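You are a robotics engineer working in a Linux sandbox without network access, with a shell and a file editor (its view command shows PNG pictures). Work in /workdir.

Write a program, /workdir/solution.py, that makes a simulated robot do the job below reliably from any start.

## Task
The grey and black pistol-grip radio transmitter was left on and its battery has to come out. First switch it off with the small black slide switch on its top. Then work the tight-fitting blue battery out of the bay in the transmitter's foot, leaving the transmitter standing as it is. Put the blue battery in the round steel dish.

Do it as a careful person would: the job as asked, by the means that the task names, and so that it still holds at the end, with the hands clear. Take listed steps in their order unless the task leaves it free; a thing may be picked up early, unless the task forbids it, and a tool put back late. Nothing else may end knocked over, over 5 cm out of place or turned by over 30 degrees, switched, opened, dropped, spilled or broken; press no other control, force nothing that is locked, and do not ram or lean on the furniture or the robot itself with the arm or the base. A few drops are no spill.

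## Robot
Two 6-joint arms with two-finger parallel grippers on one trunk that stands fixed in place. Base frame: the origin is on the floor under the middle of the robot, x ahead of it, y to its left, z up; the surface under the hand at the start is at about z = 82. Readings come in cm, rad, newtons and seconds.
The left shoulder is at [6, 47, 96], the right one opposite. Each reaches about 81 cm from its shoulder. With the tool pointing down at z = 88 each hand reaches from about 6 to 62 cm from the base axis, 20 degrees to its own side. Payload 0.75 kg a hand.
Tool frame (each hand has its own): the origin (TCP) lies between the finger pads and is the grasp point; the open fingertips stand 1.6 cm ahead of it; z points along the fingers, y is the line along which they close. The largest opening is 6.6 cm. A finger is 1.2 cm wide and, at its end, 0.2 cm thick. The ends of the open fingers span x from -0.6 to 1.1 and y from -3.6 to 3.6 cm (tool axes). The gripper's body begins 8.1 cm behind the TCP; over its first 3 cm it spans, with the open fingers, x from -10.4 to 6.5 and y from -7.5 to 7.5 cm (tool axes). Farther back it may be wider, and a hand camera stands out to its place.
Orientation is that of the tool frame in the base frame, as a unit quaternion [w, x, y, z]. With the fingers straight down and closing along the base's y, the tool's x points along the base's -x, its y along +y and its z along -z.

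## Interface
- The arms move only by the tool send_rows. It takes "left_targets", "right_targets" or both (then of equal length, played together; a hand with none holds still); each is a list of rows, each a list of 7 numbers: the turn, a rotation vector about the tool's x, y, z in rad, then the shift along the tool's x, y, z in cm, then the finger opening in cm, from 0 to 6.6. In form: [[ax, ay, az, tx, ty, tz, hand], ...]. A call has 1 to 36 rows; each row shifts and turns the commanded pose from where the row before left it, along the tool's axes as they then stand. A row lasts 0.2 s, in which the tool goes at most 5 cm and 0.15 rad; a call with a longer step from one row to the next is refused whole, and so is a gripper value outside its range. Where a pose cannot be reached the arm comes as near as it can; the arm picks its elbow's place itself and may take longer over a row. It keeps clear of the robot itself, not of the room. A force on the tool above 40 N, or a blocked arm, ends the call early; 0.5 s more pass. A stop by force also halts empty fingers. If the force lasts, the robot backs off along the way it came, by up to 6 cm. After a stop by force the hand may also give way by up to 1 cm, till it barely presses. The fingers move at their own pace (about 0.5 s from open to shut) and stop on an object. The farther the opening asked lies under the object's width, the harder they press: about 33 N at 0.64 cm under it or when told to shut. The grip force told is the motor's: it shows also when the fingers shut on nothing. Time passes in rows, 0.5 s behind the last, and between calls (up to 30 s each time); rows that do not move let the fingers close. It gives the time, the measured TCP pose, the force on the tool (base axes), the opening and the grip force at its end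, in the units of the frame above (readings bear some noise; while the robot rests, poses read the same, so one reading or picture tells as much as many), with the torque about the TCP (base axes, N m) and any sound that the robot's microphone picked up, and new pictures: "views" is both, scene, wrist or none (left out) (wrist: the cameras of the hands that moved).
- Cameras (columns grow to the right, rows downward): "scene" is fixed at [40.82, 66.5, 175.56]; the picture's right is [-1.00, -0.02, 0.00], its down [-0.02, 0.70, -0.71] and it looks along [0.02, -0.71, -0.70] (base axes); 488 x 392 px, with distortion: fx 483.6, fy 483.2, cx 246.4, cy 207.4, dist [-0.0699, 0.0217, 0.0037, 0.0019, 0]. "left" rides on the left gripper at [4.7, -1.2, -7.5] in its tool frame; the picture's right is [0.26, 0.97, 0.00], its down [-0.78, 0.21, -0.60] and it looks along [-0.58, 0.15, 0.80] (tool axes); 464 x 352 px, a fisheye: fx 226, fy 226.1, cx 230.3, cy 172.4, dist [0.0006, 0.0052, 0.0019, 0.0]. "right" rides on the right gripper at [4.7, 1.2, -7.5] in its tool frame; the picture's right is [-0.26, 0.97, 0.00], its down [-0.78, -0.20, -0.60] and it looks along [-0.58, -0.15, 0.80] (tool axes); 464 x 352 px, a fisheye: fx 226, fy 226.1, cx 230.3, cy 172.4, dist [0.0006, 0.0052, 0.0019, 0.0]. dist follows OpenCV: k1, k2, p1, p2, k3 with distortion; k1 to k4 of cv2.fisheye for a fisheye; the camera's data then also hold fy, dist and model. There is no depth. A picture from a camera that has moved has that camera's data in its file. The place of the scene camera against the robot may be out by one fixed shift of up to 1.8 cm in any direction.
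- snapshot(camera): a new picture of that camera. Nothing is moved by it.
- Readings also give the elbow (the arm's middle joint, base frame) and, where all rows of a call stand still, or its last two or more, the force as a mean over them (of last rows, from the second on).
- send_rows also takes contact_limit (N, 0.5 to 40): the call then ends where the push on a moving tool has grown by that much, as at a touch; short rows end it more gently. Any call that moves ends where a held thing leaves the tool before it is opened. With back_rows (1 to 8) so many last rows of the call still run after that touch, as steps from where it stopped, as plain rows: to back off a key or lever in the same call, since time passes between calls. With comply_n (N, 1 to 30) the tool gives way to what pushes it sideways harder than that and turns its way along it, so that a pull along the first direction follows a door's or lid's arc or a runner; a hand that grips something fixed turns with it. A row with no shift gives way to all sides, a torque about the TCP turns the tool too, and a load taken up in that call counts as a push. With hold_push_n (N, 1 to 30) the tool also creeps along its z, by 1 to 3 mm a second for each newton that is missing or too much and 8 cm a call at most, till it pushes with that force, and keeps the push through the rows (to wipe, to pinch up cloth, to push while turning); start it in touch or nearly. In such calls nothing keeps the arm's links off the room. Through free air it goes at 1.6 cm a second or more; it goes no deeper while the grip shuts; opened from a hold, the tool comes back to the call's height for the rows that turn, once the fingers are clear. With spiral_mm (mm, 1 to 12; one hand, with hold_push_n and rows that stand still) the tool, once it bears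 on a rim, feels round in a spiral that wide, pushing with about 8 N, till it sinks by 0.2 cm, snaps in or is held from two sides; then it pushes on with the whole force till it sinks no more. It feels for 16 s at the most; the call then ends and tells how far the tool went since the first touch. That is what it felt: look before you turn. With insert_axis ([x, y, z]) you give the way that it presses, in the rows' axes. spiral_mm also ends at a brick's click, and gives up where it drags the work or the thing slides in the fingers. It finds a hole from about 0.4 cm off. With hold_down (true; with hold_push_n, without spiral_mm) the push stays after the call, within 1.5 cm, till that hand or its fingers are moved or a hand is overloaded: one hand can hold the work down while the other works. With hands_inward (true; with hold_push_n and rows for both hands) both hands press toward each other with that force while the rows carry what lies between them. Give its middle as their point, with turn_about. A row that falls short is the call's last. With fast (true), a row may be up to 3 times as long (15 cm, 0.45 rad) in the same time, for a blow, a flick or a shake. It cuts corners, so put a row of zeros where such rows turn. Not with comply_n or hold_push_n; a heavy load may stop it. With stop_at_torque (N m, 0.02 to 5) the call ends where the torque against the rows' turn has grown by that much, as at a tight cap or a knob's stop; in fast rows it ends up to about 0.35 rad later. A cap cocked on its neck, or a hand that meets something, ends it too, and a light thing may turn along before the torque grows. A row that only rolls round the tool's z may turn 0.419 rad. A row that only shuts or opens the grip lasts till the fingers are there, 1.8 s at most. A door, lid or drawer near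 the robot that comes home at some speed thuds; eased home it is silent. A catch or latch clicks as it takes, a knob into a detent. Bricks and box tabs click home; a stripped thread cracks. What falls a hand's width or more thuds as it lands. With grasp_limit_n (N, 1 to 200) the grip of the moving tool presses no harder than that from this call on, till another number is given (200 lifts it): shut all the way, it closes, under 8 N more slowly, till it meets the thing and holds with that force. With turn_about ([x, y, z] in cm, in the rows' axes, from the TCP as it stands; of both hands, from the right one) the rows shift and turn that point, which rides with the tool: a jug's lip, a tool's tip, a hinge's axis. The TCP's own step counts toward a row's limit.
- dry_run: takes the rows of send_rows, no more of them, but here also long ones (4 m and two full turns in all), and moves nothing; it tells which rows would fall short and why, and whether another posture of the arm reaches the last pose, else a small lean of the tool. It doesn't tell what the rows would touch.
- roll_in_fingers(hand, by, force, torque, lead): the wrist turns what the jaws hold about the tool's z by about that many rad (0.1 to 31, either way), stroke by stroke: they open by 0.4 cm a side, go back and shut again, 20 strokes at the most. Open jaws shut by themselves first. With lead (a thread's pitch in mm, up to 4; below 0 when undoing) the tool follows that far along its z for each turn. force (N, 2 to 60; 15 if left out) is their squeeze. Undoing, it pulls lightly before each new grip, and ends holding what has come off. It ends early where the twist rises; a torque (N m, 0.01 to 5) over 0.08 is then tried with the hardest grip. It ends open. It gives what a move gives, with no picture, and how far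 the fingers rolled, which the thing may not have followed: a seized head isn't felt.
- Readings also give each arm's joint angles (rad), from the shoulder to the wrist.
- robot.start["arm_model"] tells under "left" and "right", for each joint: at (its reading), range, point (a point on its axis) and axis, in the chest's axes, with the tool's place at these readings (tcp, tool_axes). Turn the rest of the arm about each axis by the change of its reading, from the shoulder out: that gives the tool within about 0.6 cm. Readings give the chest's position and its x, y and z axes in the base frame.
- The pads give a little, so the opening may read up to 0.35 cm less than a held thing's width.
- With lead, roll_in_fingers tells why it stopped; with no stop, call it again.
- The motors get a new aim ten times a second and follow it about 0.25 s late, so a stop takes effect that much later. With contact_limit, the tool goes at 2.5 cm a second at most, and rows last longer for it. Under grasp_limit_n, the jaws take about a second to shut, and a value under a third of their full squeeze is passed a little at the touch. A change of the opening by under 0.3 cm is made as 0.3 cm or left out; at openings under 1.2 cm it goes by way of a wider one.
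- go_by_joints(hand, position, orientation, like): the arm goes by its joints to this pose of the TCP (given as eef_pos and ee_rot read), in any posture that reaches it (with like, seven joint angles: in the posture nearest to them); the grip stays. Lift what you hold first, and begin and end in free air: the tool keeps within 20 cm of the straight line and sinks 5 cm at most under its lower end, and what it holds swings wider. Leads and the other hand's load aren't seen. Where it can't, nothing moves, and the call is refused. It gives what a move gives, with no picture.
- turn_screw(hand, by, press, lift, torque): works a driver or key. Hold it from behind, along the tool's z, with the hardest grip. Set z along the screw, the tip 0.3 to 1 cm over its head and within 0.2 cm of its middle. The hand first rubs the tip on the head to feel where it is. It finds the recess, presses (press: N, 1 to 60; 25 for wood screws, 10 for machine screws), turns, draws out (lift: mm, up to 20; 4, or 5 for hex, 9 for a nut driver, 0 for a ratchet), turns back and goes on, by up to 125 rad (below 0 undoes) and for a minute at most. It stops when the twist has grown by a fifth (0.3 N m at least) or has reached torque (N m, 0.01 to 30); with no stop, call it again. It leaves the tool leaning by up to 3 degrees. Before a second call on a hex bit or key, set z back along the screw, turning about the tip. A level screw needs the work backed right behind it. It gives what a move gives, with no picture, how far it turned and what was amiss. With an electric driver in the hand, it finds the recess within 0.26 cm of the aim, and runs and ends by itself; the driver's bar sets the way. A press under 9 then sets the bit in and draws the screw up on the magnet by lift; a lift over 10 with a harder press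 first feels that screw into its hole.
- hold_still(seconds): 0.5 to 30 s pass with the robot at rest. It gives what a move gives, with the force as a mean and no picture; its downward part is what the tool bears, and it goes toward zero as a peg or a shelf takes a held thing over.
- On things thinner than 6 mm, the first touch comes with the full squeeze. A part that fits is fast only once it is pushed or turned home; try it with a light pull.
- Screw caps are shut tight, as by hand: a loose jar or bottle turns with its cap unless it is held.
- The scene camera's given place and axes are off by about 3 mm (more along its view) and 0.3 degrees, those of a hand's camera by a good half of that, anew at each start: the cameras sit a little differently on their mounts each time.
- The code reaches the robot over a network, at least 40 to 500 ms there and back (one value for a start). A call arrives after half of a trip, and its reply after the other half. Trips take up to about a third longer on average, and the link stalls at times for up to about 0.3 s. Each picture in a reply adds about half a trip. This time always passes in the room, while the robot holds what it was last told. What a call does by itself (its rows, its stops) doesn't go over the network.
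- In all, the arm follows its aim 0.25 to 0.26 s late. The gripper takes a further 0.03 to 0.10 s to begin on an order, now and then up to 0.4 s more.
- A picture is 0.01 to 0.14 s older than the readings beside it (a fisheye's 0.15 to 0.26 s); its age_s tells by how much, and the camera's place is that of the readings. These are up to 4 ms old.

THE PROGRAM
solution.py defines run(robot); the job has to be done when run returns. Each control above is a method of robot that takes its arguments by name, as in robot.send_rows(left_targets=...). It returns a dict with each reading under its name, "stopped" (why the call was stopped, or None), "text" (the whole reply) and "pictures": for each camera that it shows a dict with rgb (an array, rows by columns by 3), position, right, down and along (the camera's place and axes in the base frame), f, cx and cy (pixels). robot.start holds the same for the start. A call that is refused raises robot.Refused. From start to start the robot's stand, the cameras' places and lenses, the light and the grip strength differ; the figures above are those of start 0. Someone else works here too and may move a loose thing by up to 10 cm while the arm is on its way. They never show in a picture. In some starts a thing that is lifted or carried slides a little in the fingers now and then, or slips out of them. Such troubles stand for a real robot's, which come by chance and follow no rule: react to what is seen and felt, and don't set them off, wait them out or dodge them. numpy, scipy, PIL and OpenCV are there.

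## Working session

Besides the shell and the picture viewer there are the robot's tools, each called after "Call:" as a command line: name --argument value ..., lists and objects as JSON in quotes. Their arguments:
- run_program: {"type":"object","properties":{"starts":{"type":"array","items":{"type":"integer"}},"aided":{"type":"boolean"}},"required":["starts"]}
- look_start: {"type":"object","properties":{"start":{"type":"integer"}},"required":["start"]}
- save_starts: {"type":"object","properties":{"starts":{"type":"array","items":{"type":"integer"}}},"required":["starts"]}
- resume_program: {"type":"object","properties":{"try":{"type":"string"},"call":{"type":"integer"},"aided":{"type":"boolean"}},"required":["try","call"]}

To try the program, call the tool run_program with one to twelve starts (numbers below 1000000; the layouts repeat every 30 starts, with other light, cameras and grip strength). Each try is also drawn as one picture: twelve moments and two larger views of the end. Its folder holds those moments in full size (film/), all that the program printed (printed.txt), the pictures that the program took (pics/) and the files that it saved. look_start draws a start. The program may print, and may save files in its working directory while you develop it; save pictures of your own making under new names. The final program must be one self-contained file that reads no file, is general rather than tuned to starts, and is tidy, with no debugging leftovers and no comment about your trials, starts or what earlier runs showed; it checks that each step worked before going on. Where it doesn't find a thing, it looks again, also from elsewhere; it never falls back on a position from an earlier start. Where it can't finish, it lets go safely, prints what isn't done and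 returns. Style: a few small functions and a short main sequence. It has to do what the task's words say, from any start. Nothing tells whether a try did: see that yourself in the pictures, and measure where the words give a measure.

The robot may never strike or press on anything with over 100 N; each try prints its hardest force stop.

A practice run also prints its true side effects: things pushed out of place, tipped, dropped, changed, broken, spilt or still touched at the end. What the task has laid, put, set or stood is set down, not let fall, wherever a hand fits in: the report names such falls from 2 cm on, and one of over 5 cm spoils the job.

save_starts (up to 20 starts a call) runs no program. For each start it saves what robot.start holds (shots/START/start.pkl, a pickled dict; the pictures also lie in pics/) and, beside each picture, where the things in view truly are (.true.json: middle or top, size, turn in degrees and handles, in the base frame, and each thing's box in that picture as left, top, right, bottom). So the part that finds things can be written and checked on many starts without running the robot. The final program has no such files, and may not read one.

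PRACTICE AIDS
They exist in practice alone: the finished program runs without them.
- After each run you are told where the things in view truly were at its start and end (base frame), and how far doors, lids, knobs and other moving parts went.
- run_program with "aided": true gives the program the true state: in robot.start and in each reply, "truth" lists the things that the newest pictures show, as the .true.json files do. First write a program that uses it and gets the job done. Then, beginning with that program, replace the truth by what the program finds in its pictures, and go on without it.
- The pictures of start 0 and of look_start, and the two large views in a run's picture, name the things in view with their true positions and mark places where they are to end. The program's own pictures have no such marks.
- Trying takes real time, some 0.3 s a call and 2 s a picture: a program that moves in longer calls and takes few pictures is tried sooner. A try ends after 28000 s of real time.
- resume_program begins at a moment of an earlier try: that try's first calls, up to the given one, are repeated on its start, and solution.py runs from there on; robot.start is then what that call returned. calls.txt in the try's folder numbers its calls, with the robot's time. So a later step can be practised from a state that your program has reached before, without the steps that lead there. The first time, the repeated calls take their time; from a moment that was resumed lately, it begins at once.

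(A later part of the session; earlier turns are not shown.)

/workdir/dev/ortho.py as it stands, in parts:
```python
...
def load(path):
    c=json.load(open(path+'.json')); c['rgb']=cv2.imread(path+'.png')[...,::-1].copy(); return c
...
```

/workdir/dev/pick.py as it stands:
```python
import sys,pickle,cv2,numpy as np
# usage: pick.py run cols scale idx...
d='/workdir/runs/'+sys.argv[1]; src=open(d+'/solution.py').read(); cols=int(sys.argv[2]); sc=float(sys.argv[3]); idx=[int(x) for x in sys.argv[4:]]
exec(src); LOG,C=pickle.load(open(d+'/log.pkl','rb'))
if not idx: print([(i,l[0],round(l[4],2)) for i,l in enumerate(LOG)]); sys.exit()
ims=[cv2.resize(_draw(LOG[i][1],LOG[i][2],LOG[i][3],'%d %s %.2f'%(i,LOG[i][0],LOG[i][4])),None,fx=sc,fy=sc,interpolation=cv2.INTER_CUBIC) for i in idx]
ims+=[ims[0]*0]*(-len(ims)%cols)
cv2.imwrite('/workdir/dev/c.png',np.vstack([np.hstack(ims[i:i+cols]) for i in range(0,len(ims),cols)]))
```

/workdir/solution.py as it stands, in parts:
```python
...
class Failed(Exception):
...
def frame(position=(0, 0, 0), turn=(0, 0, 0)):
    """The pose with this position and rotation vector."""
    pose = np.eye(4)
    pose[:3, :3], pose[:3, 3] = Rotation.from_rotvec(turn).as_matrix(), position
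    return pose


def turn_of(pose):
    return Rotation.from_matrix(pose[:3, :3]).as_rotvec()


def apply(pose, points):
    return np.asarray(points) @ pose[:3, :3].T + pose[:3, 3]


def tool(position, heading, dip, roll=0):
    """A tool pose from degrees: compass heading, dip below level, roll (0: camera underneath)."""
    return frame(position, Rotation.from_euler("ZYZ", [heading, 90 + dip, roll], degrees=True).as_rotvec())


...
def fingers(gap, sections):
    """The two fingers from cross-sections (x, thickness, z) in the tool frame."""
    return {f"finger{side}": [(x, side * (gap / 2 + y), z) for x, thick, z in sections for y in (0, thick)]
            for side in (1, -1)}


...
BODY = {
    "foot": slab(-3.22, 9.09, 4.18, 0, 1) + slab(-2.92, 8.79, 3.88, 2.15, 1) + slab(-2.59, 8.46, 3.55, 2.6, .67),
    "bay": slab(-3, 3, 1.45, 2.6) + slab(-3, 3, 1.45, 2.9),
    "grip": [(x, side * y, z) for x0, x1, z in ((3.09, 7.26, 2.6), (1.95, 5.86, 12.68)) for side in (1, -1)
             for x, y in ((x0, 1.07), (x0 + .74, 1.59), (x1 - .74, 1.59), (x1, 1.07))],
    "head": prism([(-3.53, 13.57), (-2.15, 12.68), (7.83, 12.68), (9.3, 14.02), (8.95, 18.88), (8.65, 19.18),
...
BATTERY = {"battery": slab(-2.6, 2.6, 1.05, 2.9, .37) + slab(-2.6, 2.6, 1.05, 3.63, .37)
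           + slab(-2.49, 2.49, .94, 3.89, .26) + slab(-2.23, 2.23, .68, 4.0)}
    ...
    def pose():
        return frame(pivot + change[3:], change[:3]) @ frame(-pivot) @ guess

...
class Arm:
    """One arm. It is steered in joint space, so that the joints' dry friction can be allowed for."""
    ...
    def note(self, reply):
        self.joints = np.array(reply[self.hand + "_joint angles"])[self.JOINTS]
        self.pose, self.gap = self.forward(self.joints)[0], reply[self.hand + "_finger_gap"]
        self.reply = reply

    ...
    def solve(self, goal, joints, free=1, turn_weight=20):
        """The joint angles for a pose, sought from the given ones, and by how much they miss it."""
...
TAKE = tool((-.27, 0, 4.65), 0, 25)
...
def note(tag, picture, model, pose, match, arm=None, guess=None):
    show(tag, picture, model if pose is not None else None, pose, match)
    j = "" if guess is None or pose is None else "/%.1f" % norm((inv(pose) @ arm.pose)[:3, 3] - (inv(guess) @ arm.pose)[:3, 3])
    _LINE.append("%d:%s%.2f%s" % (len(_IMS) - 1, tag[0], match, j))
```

Call:
run_program --starts '[0,2,3,4,5,6]' --aided true

```text
start 0: the program ran to its end; ended at 202 s after 134 calls; force stops 0; side effects: none; picture: runs/010_start0/film.png
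truly, at the start (base frame, cm): transmitter switch middle [52.7, -5.0, 101.8], slid to 1.2 (shut 0.0, open 1.2); radio transmitter middle [54.9, -5.0, 95.1], turned 0.0 degrees; transmitter battery middle [52.1, -5.0, 85.3], turned 0.0 degrees; steel parts dish middle [52.0, 13.0, 83.2], turned -90.0 degrees; lid middle [67.0, 42.0, 98.3], turned -90.0 degrees; front foam wheel middle [61.6, -42.7, 85.0], turned -57.0 degrees; front left steering knuckle middle [62.4, -42.2, 85.0], turned to -0.0 degrees (shut -18.0, open 18.0)
truly, at the end (base frame, cm): transmitter switch middle [51.5, -5.2, 101.8], slid to 0.0 (shut 0.0, open 1.2); radio transmitter middle [54.9, -5.1, 95.1], turned 1.0 degrees; transmitter battery middle [51.4, 13.0, 83.1], turned -4.0 degrees; steel parts dish middle [52.0, 13.0, 83.2], turned -90.0 degrees; lid middle [67.0, 42.0, 98.3], turned -90.0 degrees; front foam wheel middle [61.6, -42.7, 85.0], turned -57.0 degrees; front left steering knuckle middle [62.4, -42.2, 85.0], turned to -0.0 degrees (shut -18.0, open 18.0)
truly, parts that move: transmitter switch slides from 0 (shut) to 12 (open) mm: 12 at the start, -0 to 12 on the way, 0 at the end; front left steering knuckle turns from -18 (shut) to 18 (open) degrees: -0 at the start, -0 to -0 on the way, -0 at the end; transmitter steering wheel turns from -35 (shut) to 35 (open) degrees: -0 at the start, -0 to -0 on the way, 0 at the end; front left suspension arm turns from 0 (shut) to 4 (open) degrees: -0 at the start, -0 to -0 on the way, -0 at the end; front belt pulley turns from 0 (shut) to 360 (open) degrees: 1.4 at the start, 1.4 to 1.4 on the way, 1.4 at the end; front right suspension arm turns from 0 (shut) to 4 (open) degrees: -0 at the start, -0 to -0 on the way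, -0 at the end; tank lid turns from 0 (shut) to 85 (open) degrees: -0 at the start, -0 to -0 on the way, -0 at the end; transmitter brake trigger turns from 0 (shut) to 22 (open) degrees: -0 at the start, -0 to -0 on the way, -0 at the end
calls 134 time [202.1]

start 2: the program ran to its end; ended at 206 s after 137 calls; force stops 0; side effects: none; picture: runs/010_start2/film.png
truly, at the start (base frame, cm): transmitter switch middle [47.7, -5.0, 101.8], slid to 1.2 (shut 0.0, open 1.2); radio transmitter middle [49.9, -5.0, 95.1], turned 0.0 degrees; transmitter battery middle [47.1, -5.0, 85.3], turned 0.0 degrees; steel parts dish middle [47.0, 13.0, 83.2], turned -90.0 degrees; lid middle [62.0, 42.0, 98.3], turned -90.0 degrees; front foam wheel middle [56.6, -42.7, 85.0], turned -57.0 degrees; front left steering knuckle middle [57.4, -42.2, 85.0], turned to -0.0 degrees (shut -18.0, open 18.0); fuel bottle middle [62.0, 42.0, 90.4], turned -90.0 degrees; front left suspension arm middle [60.2, -41.1, 84.1], turned to -0.0 degrees (shut 0.0, open 4.0); exhaust coupler middle [60.5, -48.5, 83.3], turned -90.0 degrees; front belt pulley middle [62.1, -46.3, 84.2], turned to 1.4 degrees (shut 0.0, open 360.0)
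truly, at the end (base frame, cm): transmitter switch middle [46.7, -4.8, 101.8], slid to -0.0 (shut 0.0, open 1.2); radio transmitter middle [50.1, -4.8, 95.1], turned 0.0 degrees; transmitter battery middle [46.7, 12.8, 83.1], turned -9.0 degrees; steel parts dish middle [47.0, 13.0, 83.2], turned -90.0 degrees; lid middle [62.0, 42.0, 98.3], turned -90.0 degrees; front foam wheel middle [56.6, -42.7, 85.0], turned -57.0 degrees; front left steering knuckle middle [57.4, -42.2, 85.0], turned to -0.0 degrees (shut -18.0, open 18.0); fuel bottle middle [62.0, 42.0, 90.4], turned -90.0 degrees; front left suspension arm middle [60.2, -41.1, 84.1], turned to -0.0 degrees (shut 0.0, open 4.0); exhaust coupler middle [60.5, -48.5, 83.3], turned -90.0 degrees; front belt pulley middle [62.1, -46.3, 84.2], turned to 1.4 degrees (shut 0.0, open 360.0); exhaust coupler middle [61.7, -50.0, 83.3], turned -90.0 degrees
truly, parts that move: transmitter switch slides from 0 (shut) to 12 (open) mm: 12 at the start, -0 to 12 on the way, -0 at the end; front left steering knuckle turns from -18 (shut) to 18 (open) degrees: -0 at the start, -0 to -0 on the way, -0 at the end; front left suspension arm turns from 0 (shut) to 4 (open) degrees: -0 at the start, -0 to -0 on the way, -0 at the end; front belt pulley turns from 0 (shut) to 360 (open) degrees: 1.4 at the start, 1.4 to 1.4 on the way, 1.4 at the end; transmitter steering wheel turns from -35 (shut) to 35 (open) degrees: -0 at the start, -0 to -0 on the way, -0 at the end; transmitter brake trigger turns from 0 (shut) to 22 (open) degrees: -0 at the start, -0 to -0 on the way, -0 at the end; front right suspension arm turns from 0 (shut) to 4 (open) degrees: -0 at the start, -0 to -0 on the way, -0 at the end; front right steering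 knuckle turns from -18 (shut) to 18 (open) degrees: -0 at the start, -0 to -0 on the way, -0 at the end
calls 137 time [206.1]

start 3: the program crashed; ended at 117 s after 96 calls; force stops 2, the hardest at 40 N; side effects: transmitter is still touched; picture: runs/010_start3/film.png
truly, at the start (base frame, cm): transmitter switch middle [52.7, -5.0, 101.8], slid to 1.2 (shut 0.0, open 1.2); radio transmitter middle [54.9, -5.0, 95.1], turned 0.0 degrees; transmitter battery middle [52.1, -5.0, 85.3], turned 0.0 degrees; steel parts dish middle [52.0, 13.0, 83.2], turned -90.0 degrees; lid middle [67.0, 42.0, 98.3], turned -90.0 degrees; front foam wheel middle [61.6, -42.7, 85.0], turned -57.0 degrees
truly, at the end (base frame, cm): transmitter switch middle [52.3, -5.8, 101.9], slid to 0.0 (shut 0.0, open 1.2); radio transmitter middle [55.7, -5.8, 95.2], turned 0.0 degrees; transmitter battery middle [52.9, -5.8, 85.5], turned 0.0 degrees; steel parts dish middle [52.0, 13.0, 83.2], turned -90.0 degrees; transmitter brake trigger middle [52.2, -5.8, 93.0], turned to -0.0 degrees (shut 0.0, open 22.0); transmitter steering wheel middle [58.8, -10.1, 98.1], turned to -0.0 degrees (shut -35.0, open 35.0); receiver battery middle [79.0, 0.0, 82.7], turned -70.0 degrees; receiver battery middle [79.5, 7.5, 82.7], turned -105.0 degrees; small cross wrench middle [77.5, -28.4, 86.2], turned -137.0 degrees; charger start key middle [88.6, 2.4, 86.0], slid to -0.0 (shut 0.0, open 0.2); front foam wheel middle [75.1, -33.9, 85.0], turned -57.0 degrees; front right steering knuckle middle [74.3, -34.4, 85.0], turned to -0.0 degrees (shut -18.0, open 18.0); charger current dial middle [88.6, 7.0, 86.8], turned to 0.0 degrees (shut 0.0, open 90.0);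 large cross wrench middle [81.5, -29.6, 86.2], turned -142.0 degrees; front right suspension arm middle [72.5, -36.4, 84.1], turned to -0.0 degrees (shut 0.0, open 4.0); lab beaker middle [76.0, 24.0, 86.7], turned -90.0 degrees
truly, parts that move: transmitter switch slides from 0 (shut) to 12 (open) mm: 12 at the start, -0 to 12 on the way, 0 at the end; transmitter steering wheel turns from -35 (shut) to 35 (open) degrees: -0 at the start, -0 to -0 on the way, -0 at the end; front left steering knuckle turns from -18 (shut) to 18 (open) degrees: -0 at the start, -0 to -0 on the way, -0 at the end; front left suspension arm turns from 0 (shut) to 4 (open) degrees: -0 at the start, -0 to -0 on the way, -0 at the end; transmitter brake trigger turns from 0 (shut) to 22 (open) degrees: -0 at the start, -0 to -0 on the way, -0 at the end; front belt pulley turns from 0 (shut) to 360 (open) degrees: 1.4 at the start, 1.4 to 1.4 on the way, 1.4 at the end; front right suspension arm turns from 0 (shut) to 4 (open) degrees: -0 at the start, -0 to -0 on the way, -0 at the end; tank lid turns from 0 (shut) to 85 (open) degrees: -0 at the start, -0 to -0 on the way, -0 at the end
  STOP 89 send_rows stopped in row 1 (left hand): the force on the tool passed its limit at 40 N (the readings are from after the stop) (hand on the other arm); the commanded pose is now the measured one
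  STOP 92 send_rows stopped in row 2 (left hand): the force on the tool passed its limit at 40 N (the readings are from after the stop) (hand on the other arm); the commanded pose is now the measured one
calls 95 time [116.8]
Traceback (most recent call last):
  File "solution.py", line 664, in run
    try: _run(_Spy(robot))
         ~~~~^^^^^^^^^^^^^
  File "solution.py", line 618, in run
    seen = retry(pull_battery, left, place)
  File "solution.py", line 492, in retry
    return step(*arguments)
  File "solution.py", line 550, in pull_battery
    seen = close_in(arm, BODY | BATTERY, seen, TAKE, [(-7, 0, 3), (-3, 0, 1.5), (0, 0, .6), (0, 0, 0)])
  File "solution.py", line 472, in close_in
    arm.reach(seen @ target, within=allowed / 2.5)
    ~~~~~~~~~^^^^^^^^^^^^^^^^^^^^^^^^^^^^^^^^^^^^^
  File "solution.py", line 340, in reach
    self.move(goal) if miss > .7 else self.move(goal, free=self.WRIST, turn_weight=4)
    ~~~~~~~~~^^^^^^
  File "solution.py", line 331, in move
    self.send(aims[1:], **options)
    ~~~~~~~~~^^^^^^^^^^^^^^^^^^^^^
  File "solution.py", line 318, in send
    self.note(self.robot.send_rows(**{self.hand + "_targets": rows}, **options))
              ~~~~~~~~~~~~~~~~~~~~^^^^^^^^^^^^^^^^^^^^^^^^^^^^^^^^^^^^^^^^^^^^^
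  File "solution.py", line 657, in call
    r = getattr(s.r, name)(**kw)
Refused: row 1 steps farther than a row can; nothing moved

start 4: the program crashed; ended at 110 s after 96 calls; force stops 0; side effects: transmitter is still touched; pack is still touched; picture: runs/010_start4/film.png
truly, at the start (base frame, cm): transmitter switch middle [47.7, 0.0, 101.8], slid to 1.2 (shut 0.0, open 1.2); radio transmitter middle [49.9, 0.0, 95.1], turned 0.0 degrees; transmitter battery middle [47.1, 0.0, 85.3], turned 0.0 degrees; steel parts dish middle [47.0, 18.0, 83.2], turned -90.0 degrees; lid middle [62.0, 47.0, 98.3], turned -90.0 degrees; front foam wheel middle [56.6, -37.7, 85.0], turned -57.0 degrees; fuel bottle middle [62.0, 47.0, 90.4], turned -90.0 degrees; exhaust coupler middle [60.5, -43.5, 83.3], turned -90.0 degrees
truly, at the end (base frame, cm): transmitter switch middle [46.4, 0.2, 101.8], slid to 0.0 (shut 0.0, open 1.2); radio transmitter middle [49.8, 0.2, 95.1], turned 0.0 degrees; transmitter battery middle [42.5, 18.0, 87.4], turned 0.0 degrees; steel parts dish middle [47.0, 18.0, 83.2], turned -90.0 degrees; transmitter brake trigger middle [46.3, 0.2, 92.8], turned to -0.0 degrees (shut 0.0, open 22.0); transmitter steering wheel middle [52.9, -4.0, 98.0], turned to -0.0 degrees (shut -35.0, open 35.0); receiver battery middle [74.0, 5.0, 82.7], turned -70.0 degrees; receiver battery middle [74.5, 12.5, 82.7], turned -105.0 degrees; lab beaker middle [71.0, 29.0, 86.7], turned -90.0 degrees; small cross wrench middle [72.5, -23.4, 86.2], turned -137.0 degrees; charger start key middle [83.6, 7.4, 86.0], slid to -0.0 (shut 0.0, open 0.2); lid middle [68.0, 39.0, 90.3], turned -90.0 degrees; shock oil bottle middle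 [68.0, 39.0, 86.4], turned -90.0 degrees; charger current dial middle [83.6, 12.0, 86.8], turned to 0.0 degrees (shut 0.0, open 90.0); front foam wheel middle [70.1, -28.9, 85.0], turned -57.0 degrees; front right steering knuckle middle [69.3, -29.4, 85.0], turned to -0.0 degrees (shut -18.0, open 18.0)
truly, parts that move: transmitter switch slides from 0 (shut) to 12 (open) mm: 12 at the start, -0 to 12 on the way, 0 at the end; transmitter steering wheel turns from -35 (shut) to 35 (open) degrees: -0 at the start, -0 to -0 on the way, -0 at the end; front left suspension arm turns from 0 (shut) to 4 (open) degrees: -0 at the start, -0 to -0 on the way, -0 at the end; transmitter brake trigger turns from 0 (shut) to 22 (open) degrees: -0 at the start, -0 to -0 on the way, -0 at the end; front right suspension arm turns from 0 (shut) to 4 (open) degrees: -0 at the start, -0 to -0 on the way, -0 at the end; front belt pulley turns from 0 (shut) to 360 (open) degrees: 1.4 at the start, 1.4 to 1.4 on the way, 1.4 at the end; tank lid turns from 0 (shut) to 85 (open) degrees: -0 at the start, -0 to -0 on the way, -0 at the end; charger start key slides from 0 (shut) to 2 (open) mm: -0 at the start, -0 to -0 on the way, -0 at the end
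calls 96 time [110.2]
Traceback (most recent call last):
  File "solution.py", line 664, in run
    try: _run(_Spy(robot))
         ~~~~^^^^^^^^^^^^^
  File "solution.py", line 619, in run
    put_in_dish(left, seen, inv(place) @ dish)
    ~~~~~~~~~~~^^^^^^^^^^^^^^^^^^^^^^^^^^^^^^^
  File "solution.py", line 596, in put_in_dish
    dish = see_dish(arm, dish)
  File "solution.py", line 584, in see_dish
    raise Failed("the dish is not to be seen")
<run_path>.Failed: the dish is not to be seen

start 5: the program ran to its end; ended at 160 s after 116 calls; force stops 0; side effects: none; picture: runs/010_start5/film.png
truly, at the start (base frame, cm): transmitter switch middle [47.7, -5.0, 101.8], slid to 1.2 (shut 0.0, open 1.2); radio transmitter middle [49.9, -5.0, 95.1], turned 0.0 degrees; transmitter battery middle [47.1, -5.0, 85.3], turned 0.0 degrees; steel parts dish middle [47.0, 13.0, 83.2], turned -90.0 degrees; lid middle [62.0, 42.0, 98.3], turned -90.0 degrees; front foam wheel middle [56.6, -42.7, 85.0], turned -57.0 degrees; front left steering knuckle middle [57.4, -42.2, 85.0], turned to -0.0 degrees (shut -18.0, open 18.0); fuel bottle middle [62.0, 42.0, 90.4], turned -90.0 degrees; front left suspension arm middle [60.2, -41.1, 84.1], turned to -0.0 degrees (shut 0.0, open 4.0); exhaust coupler middle [60.5, -48.5, 83.3], turned -90.0 degrees
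truly, at the end (base frame, cm): transmitter switch middle [46.5, -4.9, 101.8], slid to 0.0 (shut 0.0, open 1.2); radio transmitter middle [49.9, -4.9, 95.1], turned 0.0 degrees; transmitter battery middle [46.4, 13.1, 83.1], turned -8.0 degrees; steel parts dish middle [47.0, 13.0, 83.2], turned -90.0 degrees; lid middle [62.0, 42.0, 98.3], turned -90.0 degrees; front foam wheel middle [56.6, -42.7, 85.0], turned -57.0 degrees; front left steering knuckle middle [57.4, -42.2, 85.0], turned to -0.0 degrees (shut -18.0, open 18.0); fuel bottle middle [62.0, 42.0, 90.4], turned -90.0 degrees; front left suspension arm middle [60.2, -41.1, 84.1], turned to -0.0 degrees (shut 0.0, open 4.0); exhaust coupler middle [60.5, -48.5, 83.3], turned -90.0 degrees; front belt pulley middle [62.1, -46.3, 84.2], turned to 1.4 degrees (shut 0.0, open 360.0); exhaust coupler middle [61.7, -50.0, 83.3], turned -90.0 degrees
truly, parts that move: transmitter switch slides from 0 (shut) to 12 (open) mm: 12 at the start, -0 to 12 on the way, 0 at the end; front left steering knuckle turns from -18 (shut) to 18 (open) degrees: -0 at the start, -0 to -0 on the way, -0 at the end; front left suspension arm turns from 0 (shut) to 4 (open) degrees: -0 at the start, -0 to -0 on the way, -0 at the end; transmitter steering wheel turns from -35 (shut) to 35 (open) degrees: -0 at the start, -0 to -0 on the way, 0 at the end; transmitter brake trigger turns from 0 (shut) to 22 (open) degrees: -0 at the start, -0 to -0 on the way, -0 at the end; front belt pulley turns from 0 (shut) to 360 (open) degrees: 1.4 at the start, 1.4 to 1.4 on the way, 1.4 at the end; front right suspension arm turns from 0 (shut) to 4 (open) degrees: -0 at the start, -0 to -0 on the way, -0 at the end; front right steering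 knuckle turns from -18 (shut) to 18 (open) degrees: -0 at the start, -0 to -0 on the way, -0 at the end
calls 116 time [159.5]

start 6: the program ran to its end; ended at 192 s after 136 calls; force stops 0; side effects: none; picture: runs/010_start6/film.png
truly, at the start (base frame, cm): transmitter switch middle [52.7, -5.0, 101.8], slid to 1.2 (shut 0.0, open 1.2); radio transmitter middle [54.9, -5.0, 95.1], turned 0.0 degrees; transmitter battery middle [52.1, -5.0, 85.3], turned 0.0 degrees; steel parts dish middle [52.0, 13.0, 83.2], turned -90.0 degrees; lid middle [67.0, 42.0, 98.3], turned -90.0 degrees; front foam wheel middle [61.6, -42.7, 85.0], turned -57.0 degrees; front left steering knuckle middle [62.4, -42.2, 85.0], turned to -0.0 degrees (shut -18.0, open 18.0)
truly, at the end (base frame, cm): transmitter switch middle [51.4, -5.1, 101.8], slid to 0.0 (shut 0.0, open 1.2); radio transmitter middle [54.8, -5.0, 95.1], turned 1.0 degrees; transmitter battery middle [51.8, 13.0, 83.1], turned -5.0 degrees; steel parts dish middle [52.0, 13.0, 83.2], turned -90.0 degrees; lid middle [67.0, 42.0, 98.3], turned -90.0 degrees; front foam wheel middle [61.6, -42.7, 85.0], turned -57.0 degrees; front left steering knuckle middle [62.4, -42.2, 85.0], turned to -0.0 degrees (shut -18.0, open 18.0)
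truly, parts that move: transmitter switch slides from 0 (shut) to 12 (open) mm: 12 at the start, -0 to 12 on the way, 0 at the end; front left steering knuckle turns from -18 (shut) to 18 (open) degrees: -0 at the start, -0 to -0 on the way, -0 at the end; transmitter steering wheel turns from -35 (shut) to 35 (open) degrees: -0 at the start, -0 to -0 on the way, 0 at the end; front left suspension arm turns from 0 (shut) to 4 (open) degrees: -0 at the start, -0 to -0 on the way, -0 at the end; front belt pulley turns from 0 (shut) to 360 (open) degrees: 1.4 at the start, 1.4 to 1.4 on the way, 1.4 at the end; front right suspension arm turns from 0 (shut) to 4 (open) degrees: -0 at the start, -0 to -0 on the way, -0 at the end; front right steering knuckle turns from -18 (shut) to 18 (open) degrees: -0 at the start, -0 to -0 on the way, -0 at the end; transmitter brake trigger turns from 0 (shut) to 22 (open) degrees: -0 at the start, -0 to -0 on the way, -0 at the end
calls 136 time [191.9]
```

```bash
cd /workdir && tail -8 runs/010_start3/detail.txt; cat > dev/calls.py <<'E'
import sys,pickle
d='/workdir/runs/'+sys.argv[1]; a,b=int(sys.argv[2]),int(sys.argv[3]); h=sys.argv[4] if len(sys.argv)>4 else 'left'
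exec(open(d+'/solution.py').read()); LOG,C=pickle.load(open(d+'/log.pkl','rb'))
np.set_printoptions(precision=1)
for i,(n,kw,rp,k) in enumerate(C):
    if a<=i+1<=b and n in('send_rows','go_by_joints'):
        rows=np.array(kw.get(h+'_targets',[[0]*7]))
        print(i+1,'im',k,n[:4],len(rows),rows[:,3:6].sum(0),'q',np.degrees(np.delete(rp[h+'_joint angles'],2)),np.array(rp[h+'_eef_pos']),'F',np.array(rp[h+'_ft_force']),rp[h+'_finger_gap'],'STOP' if rp['stopped'] else '', 'SHORT' if 'short' in rp['text'] else '')
E
python3 dev/calls.py 010_start3 66 96; python3 dev/pick.py 010_start3 3 1 -3 -2 -1
```

```text
11:f0.63/0.3 12:f0.63/0.1   at [0.05 0.07 0.05] [-0.  0.  0.]
13:f0.60/0.2   at [ 0.08  0.07 -0.15] [-0. -0. -0.]
14:f0.60/0.1 15:f0.61/0.1   at [ 0.01  0.11 -0.  ] [-0.  0. -0.]
  pinch gap 3.61 True
16:f0.59/0.3   knob [10.  7.  5.  5.  3.  4.  5.]
17:r0.74/2.2 18:f0.68/0.6   at [0.29 0.13 0.29] [ 0. -0. -0.]
19:f0.61/0.1   at [ 0.06  0.06 -0.05] [ 0. -1. -0.]
20:f0.55/0.4 21:f0.57/0.4 22:f0.60/0.4
68 im 19 send 5 [ 0.2 -0.   4.1] q [ 64.2  62.6  42.8 -72.6  62.6  90.5] [49.8 -4.8 89. ] F [-14.7  28.    4.7] 6.61  
71 im 20 send 4 [-0.4  0.2  3. ] q [ 61.8  69.4  29.9 -69.1  62.8  82.3] [52.7 -4.8 88.4] F [-15.1  29.7   4.6] 6.61  
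72 im 20 send 1 [-0.  -0.1  0.2] q [ 61.5  70.3  28.2 -68.6  62.8  81.8] [52.9 -4.9 88.3] F [-17.6  28.6   5.5] 6.61  
73 im 20 send 1 [-2.   0.1 -0.9] q [ 61.5  70.4  27.8 -67.3  62.9  80.5] [52.8 -4.9 88.1] F [-6.6 11.6 -4.3] 6.61  
74 im 20 send 1 [-0.2  0.  -0.2] q [ 61.5  70.5  27.4 -66.8  63.2  80.2] [52.8 -4.9 88.1] F [-4.   9.8 -5.6] 6.61  
75 im 20 send 1 [-0.2  0.  -0.1] q [ 61.4  69.5  28.7 -66.   62.9  80.6] [52.7 -4.8 88.1] F [ 17.6 -34.4  -8.9] 6.61  
76 im 20 send 1 [-0.4 -0.1  0. ] q [ 61.4  69.9  28.  -66.3  62.8  79.4] [52.9 -4.9 88.3] F [-3.5  4.  -6.2] 6.61  
79 im 21 send 1 [-0.7 -0.1 -0.6] q [ 61.6  69.6  28.8 -68.6  62.8  82.2] [52.9 -4.9 88.8] F [-0.2  3.2 -7.6] 6.57  
80 im 21 send 1 [ 1.6 -0.   0.5] q [ 61.7  69.5  28.7 -68.7  63.   81.9] [52.8 -4.9 88.9] F [-7.3 16.4 -1.7] 6.57  
81 im 21 send 1 [-0.1 -0.1 -0.1] q [ 61.7  70.6  26.2 -67.7  64.1  80.3] [52.8 -5.  89. ] F [-16.9  32.7   2.1] 6.57  
82 im 21 send 2 [-2.1 -0.1 -0.7] q [ 61.8  69.8  28.  -68.9  63.3  82.4] [52.8 -5.  89.1] F [ 10.7 -20.6 -10.5] 6.57  
83 im 21 send 2 [ 1.8 -0.   0.6] q [ 61.8  70.6  26.2 -68.1  63.7  80.9] [52.8 -5.2 89.2] F [-16.8  30.2  -0.9] 6.57  
84 im 21 send 2 [-1.9  0.2 -0.6] q [ 61.8  70.1  27.2 -68.5  63.3  81.4] [52.8 -5.1 89.2] F [  8.4 -13.3  -9.8] 6.57  
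87 im 22 send 1 [-1.6  0.2 -0.1] q [ 61.7  70.3  26.7 -68.2  63.4  80.7] [52.9 -5.2 89.2] F [  5.4 -13.2 -13.8] 6.57  
88 im 22 send 1 [-1.4 -0.  -0.3] q [ 61.6  71.3  24.1 -66.4  63.8  77.6] [53.  -5.2 89.2] F [  1.8  -7.8 -18. ] 6.57  
89 im 22 send 1 [-1.2  0.1 -0.3] q [ 61.6  70.8  25.  -66.7  63.4  78.4] [53.  -5.2 89.3] F [-14.6  27.9   0.1] 6.61 STOP 
90 im 22 send 1 [-1.5  0.2 -0.5] q [ 61.6  69.9  27.6 -68.2  63.1  81.1] [52.9 -5.1 89. ] F [ 3.9 -9.4 -6.4] 6.61  
91 im 22 send 1 [-1.3 -0.1 -0.5] q [ 61.5  71.6  22.8 -65.3  64.4  76.2] [53.  -5.2 89.3] F [-6.2 14.  -9.7] 6.57  
92 im 22 send 2 [-1.  -0.  -0.3] q [ 61.6  69.7  26.6 -67.   63.3  79.3] [52.9 -5.2 89.7] F [-17.6  33.8  -1.3] 6.57 STOP 
95 im 23 send 2 [-1.4 -0.1 -0.2] q [ 61.5  73.1  20.2 -65.1  64.4  76.7] [53.1 -5.4 89.2] F [ 11.3 -23.4  -7.5] 6.61  
```

View /workdir/dev/c.png

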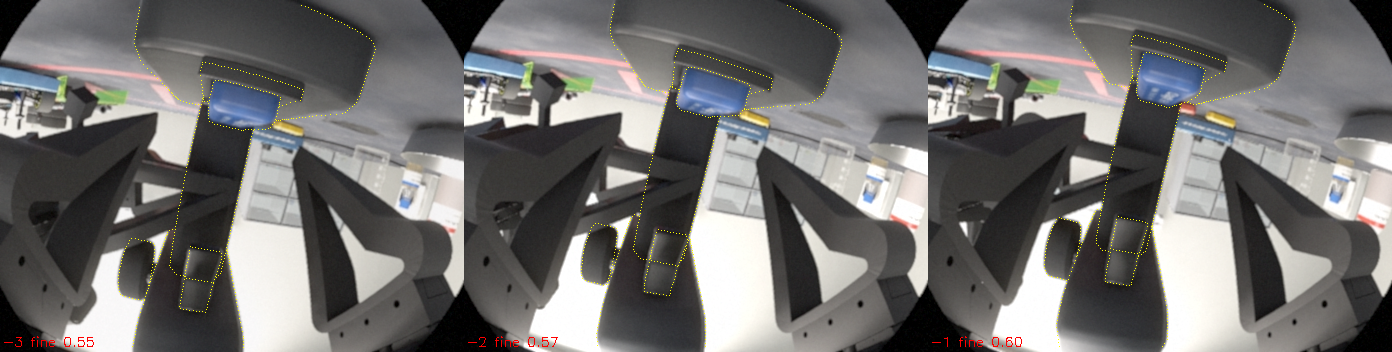

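View /workdir/runs/010_start3/film.png

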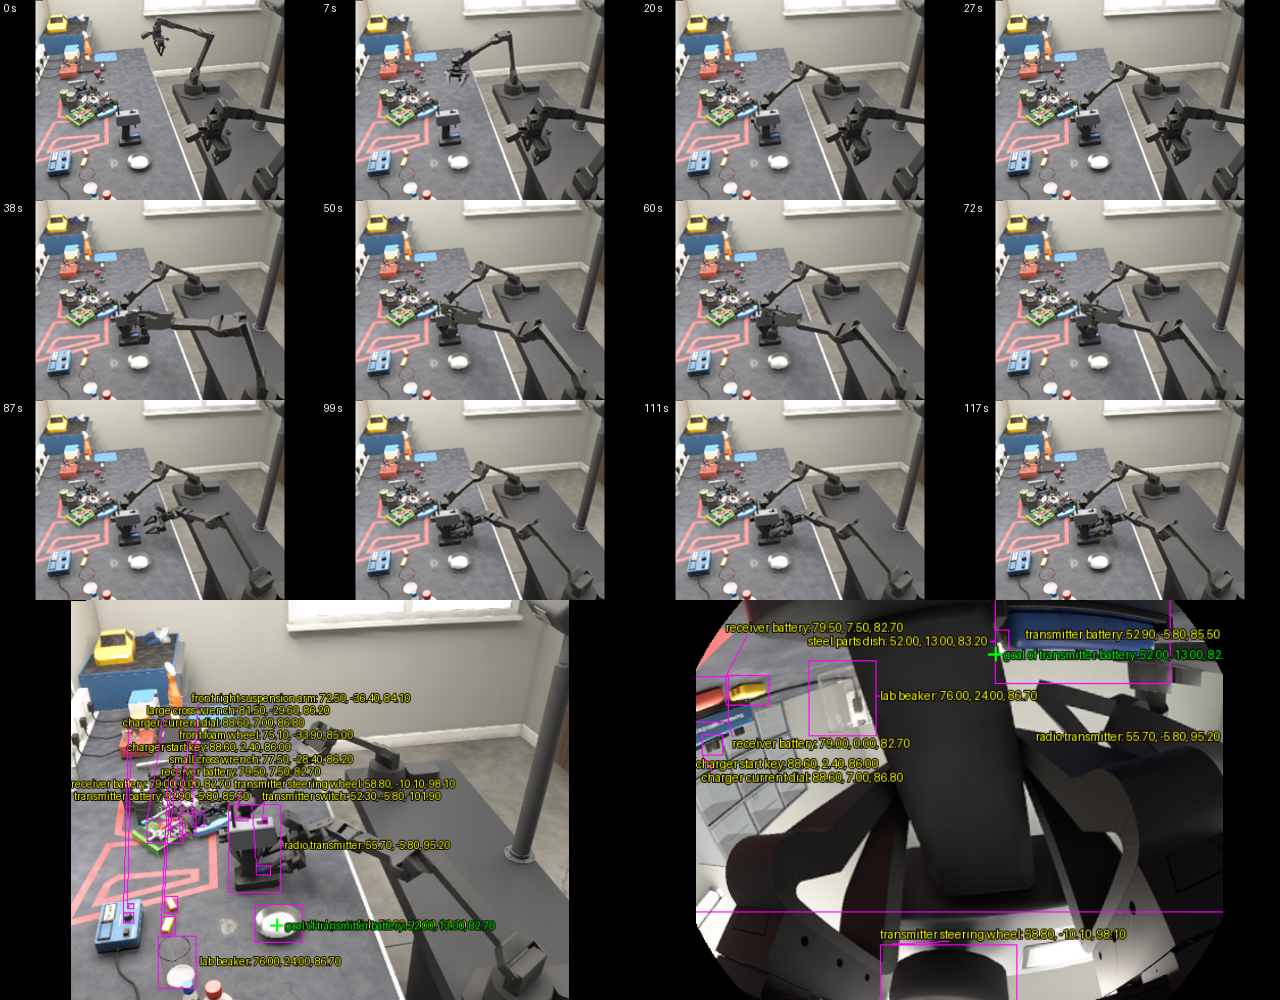

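```bash
cd /workdir && python3 - <<'E'
import pickle,sys
exec(open('runs/010_start3/solution.py').read())
LOG,C=pickle.load(open('runs/010_start3/log.pkl','rb'))
class Rb: pass
r=Rb(); r.start=pickle.load(open('shots/3/start.pkl','rb')); L=Arm(r,'left')
for i,(n,kw,rp,k) in enumerate(C):
    if 19<=k<=21 and n in('send_rows','hold_still'):
        L.note(rp); seen=LOG[k-1][3]
        print(i+1,k,n[:4],np.degrees(L.joints).round(1),'rel',(inv(seen)@L.pose)[:3,3]-TAKE[:3,3],np.degrees(turn_of(inv(seen@TAKE)@L.pose)).round(1),'fk-read',L.pose[:3,3]-rp['left_eef_pos'],rp['time_s'])
print([ (i,(inv(LOG[i][3])@LOG[i][1]['pose']@inv(L.mount))[:3,3]-TAKE[:3,3]) for i in range(19,23)])
print(C[72][2]['text'][-700:])
E
```

```text
68 19 send [ 64.2  62.6  42.8 -72.6  62.6  90.5] rel [-3.04  0.02  1.29] [ 0.2  0.2 -0.3] fk-read [-0.01  0.01 -0.07] 90.0
69 19 hold [ 64.2  62.6  42.6 -72.6  62.6  90.5] rel [-3.01 -0.02  1.4 ] [ 0.2  0.1 -0.4] fk-read [-0.02 -0.    0.01] 91.2
71 20 send [ 61.8  69.4  29.9 -69.1  62.8  82.3] rel [-0.19 -0.02  0.68] [-0.1  0.1  0.4] fk-read [-0.06 -0.05 -0.01] 93.4
72 20 send [ 61.5  70.3  28.2 -68.6  62.8  81.8] rel [0.18 0.03 0.56] [-0.1  0.2 -0.2] fk-read [ 0.06  0.1  -0.02] 94.2
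73 20 send [ 61.5  70.4  27.8 -67.3  62.9  80.5] rel [ 0.05 -0.04  0.34] [0.  1.2 0.4] fk-read [0.03 0.05 0.02] 95.1
74 20 send [ 61.5  70.5  27.4 -66.8  63.2  80.2] rel [ 0.01 -0.02  0.38] [-0.1  1.5  0.1] fk-read [0.02 0.04 0.06] 96.0
75 20 send [ 61.4  69.5  28.7 -66.   62.9  80.6] rel [-0.1   0.05  0.45] [ 0.2  2.3 -0.4] fk-read [0.   0.02 0.07] 96.8
76 20 send [ 61.4  69.9  28.  -66.3  62.8  79.4] rel [-0.01 -0.06  0.51] [0.4 1.9 0.7] fk-read [-0.05 -0.04 -0.  ] 97.7
77 20 hold [ 61.3  69.9  27.9 -66.3  62.8  79.4] rel [0.11 0.02 0.58] [0.3 1.9 0.6] fk-read [ 0.02  0.02 -0.02] 98.9
79 21 send [ 61.6  69.6  28.8 -68.6  62.8  82.2] rel [0.1  0.1  1.32] [ 0.4 -0.1 -0.6] fk-read [ 0.01  0.01 -0.03] 100.5
80 21 send [ 61.7  69.5  28.7 -68.7  63.   81.9] rel [0.04 0.08 1.56] [ 0.4 -0.3 -0.4] fk-read [-0.02 -0.04  0.03] 101.5
81 21 send [ 61.7  70.6  26.2 -67.7  64.1  80.3] rel [0.08 0.11 1.63] [-0.1  0.1 -0.4] fk-read [ 0.03  0.04 -0.02] 102.4
82 21 send [ 61.8  69.8  28.  -68.9  63.3  82.4] rel [0.01 0.01 1.75] [ 0.3 -0.6 -1.1] fk-read [ 0.   -0.02  0.07] 103.5
83 21 send [ 61.8  70.6  26.2 -68.1  63.7  80.9] rel [ 0.03 -0.1   1.78] [ 0.3 -0.4 -0.8] fk-read [-0.02  0.01 -0.02] 104.7
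84 21 send [ 61.8  70.1  27.2 -68.5  63.3  81.4] rel [ 0.03 -0.1   1.83] [ 0.5 -0.5 -0.7] fk-read [-0.04 -0.01  0.02] 105.8
85 21 hold [ 61.8  70.1  27.2 -68.6  63.3  81.5] rel [ 0.03 -0.1   1.85] [ 0.5 -0.6 -0.7] fk-read [-0.05 -0.02 -0.02] 107.0
[(19, array([-2.94,  0.06,  1.45])), (20, array([0.14, 0.1 , 0.93])), (21, array([-0.19,  0.06,  1.51])), (22, array([-0.42,  0.35,  1.97]))]
.029, 0.838, 0.043]
left_ft_force: [-6.6, 11.6, -4.3]
left_torque: [-0.04, -0.1, -0.28]
left_finger_gap: 6.61
left_grasp_force: 0.0
left_joint angles: [1.073, 1.229, 0.0, 0.485, -1.175, 1.098, 1.405]
left_elbow: [20.42, 20.4, 100.4]
right_eef_pos: [55.76, -4.33, 89.13]
right_ee_rot: [-0.463, 0.6, -0.501, -0.417]
right_ft_force: [-0.8, 0.0, -0.4]
right_torque: [-0.06, 0.0, -0.01]
right_finger_gap: 4.07
right_grasp_force: 22.7
right_joint angles: [0.431, 1.016, 0.0, 1.011, 1.529, 1.122, -2.114]
right_elbow: [32.0, -35.0, 106.8]
left joints allow a turn about the tool's z of: [4.363, -1.571]
chest position: [0.01, 0.0, 96.0]
chest axes: [[1.0, 0.0, -0.0001], [0.0, 1.0, 0.0], [0.0001, 0.0, 1.0]]
```

```bash
cd /workdir && cat > dev/t16.py <<'E'
import pickle,sys
exec(open('solution.py').read())
from scipy.spatial import cKDTree
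for run_ in ('009_start9','010_start0','010_start6','010_start2','010_start4'):
    LOG,C=pickle.load(open(f'runs/{run_}/log.pkl','rb'))
    q=np.array([[np.degrees(c[2][h+'_joint angles']) for h in ('left','right')] for c in C if 'left_joint angles' in c[2]])
    print(run_,'max shoulder',q[:,:,1].max(0),'min elbow',q[:,:,3].min(0))
class Rb: pass
r=Rb(); r.start=pickle.load(open('shots/3/start.pkl','rb')); L=Arm(r,'left')
for x in (-.27,-.8):
  print(x,[(sk,np.degrees(L.solve(frame((52.1,-5,82))@tool((x,0,4.65),sk,25),np.radians([61,60,40,-70,60,90]))[0][1:3]).round().tolist()) for sk in (0,-3,-5,-7,-9)])
rng=np.random.default_rng(0)
def cloud(V,n=6000):
    V=np.array(V); S=V[ConvexHull(V).simplices]; a=norm(np.cross(S[:,1]-S[:,0],S[:,2]-S[:,0]),axis=1)
    return (S[rng.choice(len(S),n,p=a/a.sum())]*rng.dirichlet([1,1,1],n)[...,None]).sum(1)
F=[(-.07,.15,1.6),(.91,.15,1.6),(-.75,2.0,-2),(1.7,1.5,-2),(-1.3,3.3,-4.4),(2.15,3.3,-4.4),(-1.5,3.5,-8),(3,3.5,-5.5),(2,3.5,-8)]
def hand(T,gap): return np.vstack([apply(T,cloud(v)) for v in fingers(gap,F).values()]+[apply(T,cloud([(x,y,z) for x in (-2,3) for y in (-7.5,7.5) for z in (-8.1,-12)])),apply(T,cloud([(x,y,z) for x in (-10.4,-6) for y in (-2.2,2.2) for z in (-9.6,-13)]))])
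def d(A,B): return round(cKDTree(A).query(B)[0].min(),2)
trig=np.vstack([cloud(BODY[k]) for k in('trigger','trigger end')]); wheel=cloud(BODY['wheel']); head=cloud(BODY['head'],20000)
for H in (tool((4.5,-.3,8),90,10,-7),tool((4.45,-.7,8.5),90,13,-7),tool((4.4,-.7,8.8),90,15,-7)):
  print('hold: trigger',d(hand(H,6.6),trig),d(hand(H,6.2),trig),'wheel',d(hand(H,6.6),wheel),'head',d(hand(H,6.6),head))
  for x,gap in ((-.27,6.6),(-.7,4.0)):
    T=tool((x,0,4.65),0,25); Rr=hand(H,4.05)
    print('  ',x,gap,[d(Rr,hand(frame(o)@T,gap)) for o in ((-1.5,0,1.05),(0,0,.6),(0,0,0))],'lifted',d(Rr,hand(frame((0,0,1.5))@T,2)),'batt',d(Rr,cloud(BATTERY['battery'])+[0,0,1.5]),'trig',d(trig,hand(frame((0,0,1.5))@T,2)),'head',d(head,hand(T,2)))
E
python3 dev/t16.py
```

```text
009_start9 max shoulder [69.21 58.73] min elbow [31.23 57.12]
010_start0 max shoulder [68.12 56.72] min elbow [34.38 61.19]
010_start6 max shoulder [67.72 58.61] min elbow [35.01 57.01]
010_start2 max shoulder [58.38 50.02] min elbow [54.2 75. ]
010_start4 max shoulder [49.5  54.09] min elbow [72.88 66.92]
-0.27 [(0, [66.0, 38.0]), (-3, [63.0, 44.0]), (-5, [62.0, 47.0]), (-7, [60.0, 50.0]), (-9, [59.0, 53.0])]
-0.8 [(0, [65.0, 40.0]), (-3, [63.0, 46.0]), (-5, [61.0, 49.0]), (-7, [60.0, 52.0]), (-9, [58.0, 55.0])]
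hold: trigger 1.17 1.26 wheel 3.02 head 2.87
   -0.27 6.6 [np.float64(1.07), np.float64(0.3), np.float64(0.65)] lifted 0.64 batt 0.79 trig 1.4 head 1.62
   -0.7 4.0 [np.float64(1.9), np.float64(1.09), np.float64(1.45)] lifted 0.93 batt 0.78 trig 1.66 head 2.05
hold: trigger 1.0 1.13 wheel 2.52 head 2.39
   -0.27 6.6 [np.float64(1.66), np.float64(0.89), np.float64(1.27)] lifted 1.14 batt 1.37 trig 1.41 head 1.62
   -0.7 4.0 [np.float64(2.4), np.float64(1.65), np.float64(2.02)] lifted 1.44 batt 1.36 trig 1.66 head 2.04
hold: trigger 0.83 0.97 wheel 2.05 head 2.01
   -0.27 6.6 [np.float64(1.91), np.float64(1.16), np.float64(1.55)] lifted 1.35 batt 1.68 trig 1.41 head 1.62
   -0.7 4.0 [np.float64(2.64), np.float64(1.9), np.float64(2.27)] lifted 1.64 batt 1.67 trig 1.66 head 2.04
```

```bash
cd /workdir && tail -1 runs/010_start4/detail.txt; for s in 0 2 5 6; do grep -h -A0 "d0\." runs/010_start$s/detail.txt | cut -c1-150; grep "T down" runs/010_start$s/detail.txt | sed 's/.*attery//'; done; python3 dev/pick.py 010_start4 3 1 -3 -2 -1
```

```text
23:f0.74/0.3 24:f0.82/0.3 25:d0.67/3.9 26:d0.89/4.2 27:d0.58/0.4
24:f0.75/0.6 25:f0.77/0.2 26:d0.88/1.3 27:d0.94/1.0 28:d0.85/0.5 29:d0.74/0.1 30:d0.84/0.3   T above  switch[-0.0] mitter[[54.8, -5.3, 95.2], 1.0, 1] 
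[[51.4, 13.0, 83.7], -4.0, 13]
25:f0.71/0.2 26:f0.80/0.3 27:d0.84/1.2 28:d0.91/1.7 29:d0.75/0.6 30:d0.72/0.1 31:d0.81/0.4   T above  switch[0.0] mitter[[50.1, -4.8, 95.1], 0.0, 0] a
[[46.6, 12.9, 83.7], -9.0, 14]
22:f0.66/0.8 23:f0.67/0.2 24:d0.83/1.4 25:d0.93/2.3 26:d0.86/0.7 27:d0.86/0.2   T above  switch[0.0] mitter[[49.9, -4.9, 95.1], 0.0, 0] attery[[46.3, 
[[46.3, 13.1, 83.7], -8.0, 15]
25:f0.77/0.4 26:f0.82/0.4 27:d0.87/1.7 28:d0.92/0.3 29:d0.82/0.4 30:d0.64/0.3 31:d0.73/0.4   T above  switch[-0.0] mitter[[54.7, -5.2, 95.2], 1.0, 1] 
[[51.7, 13.0, 83.7], -5.0, 14]
```

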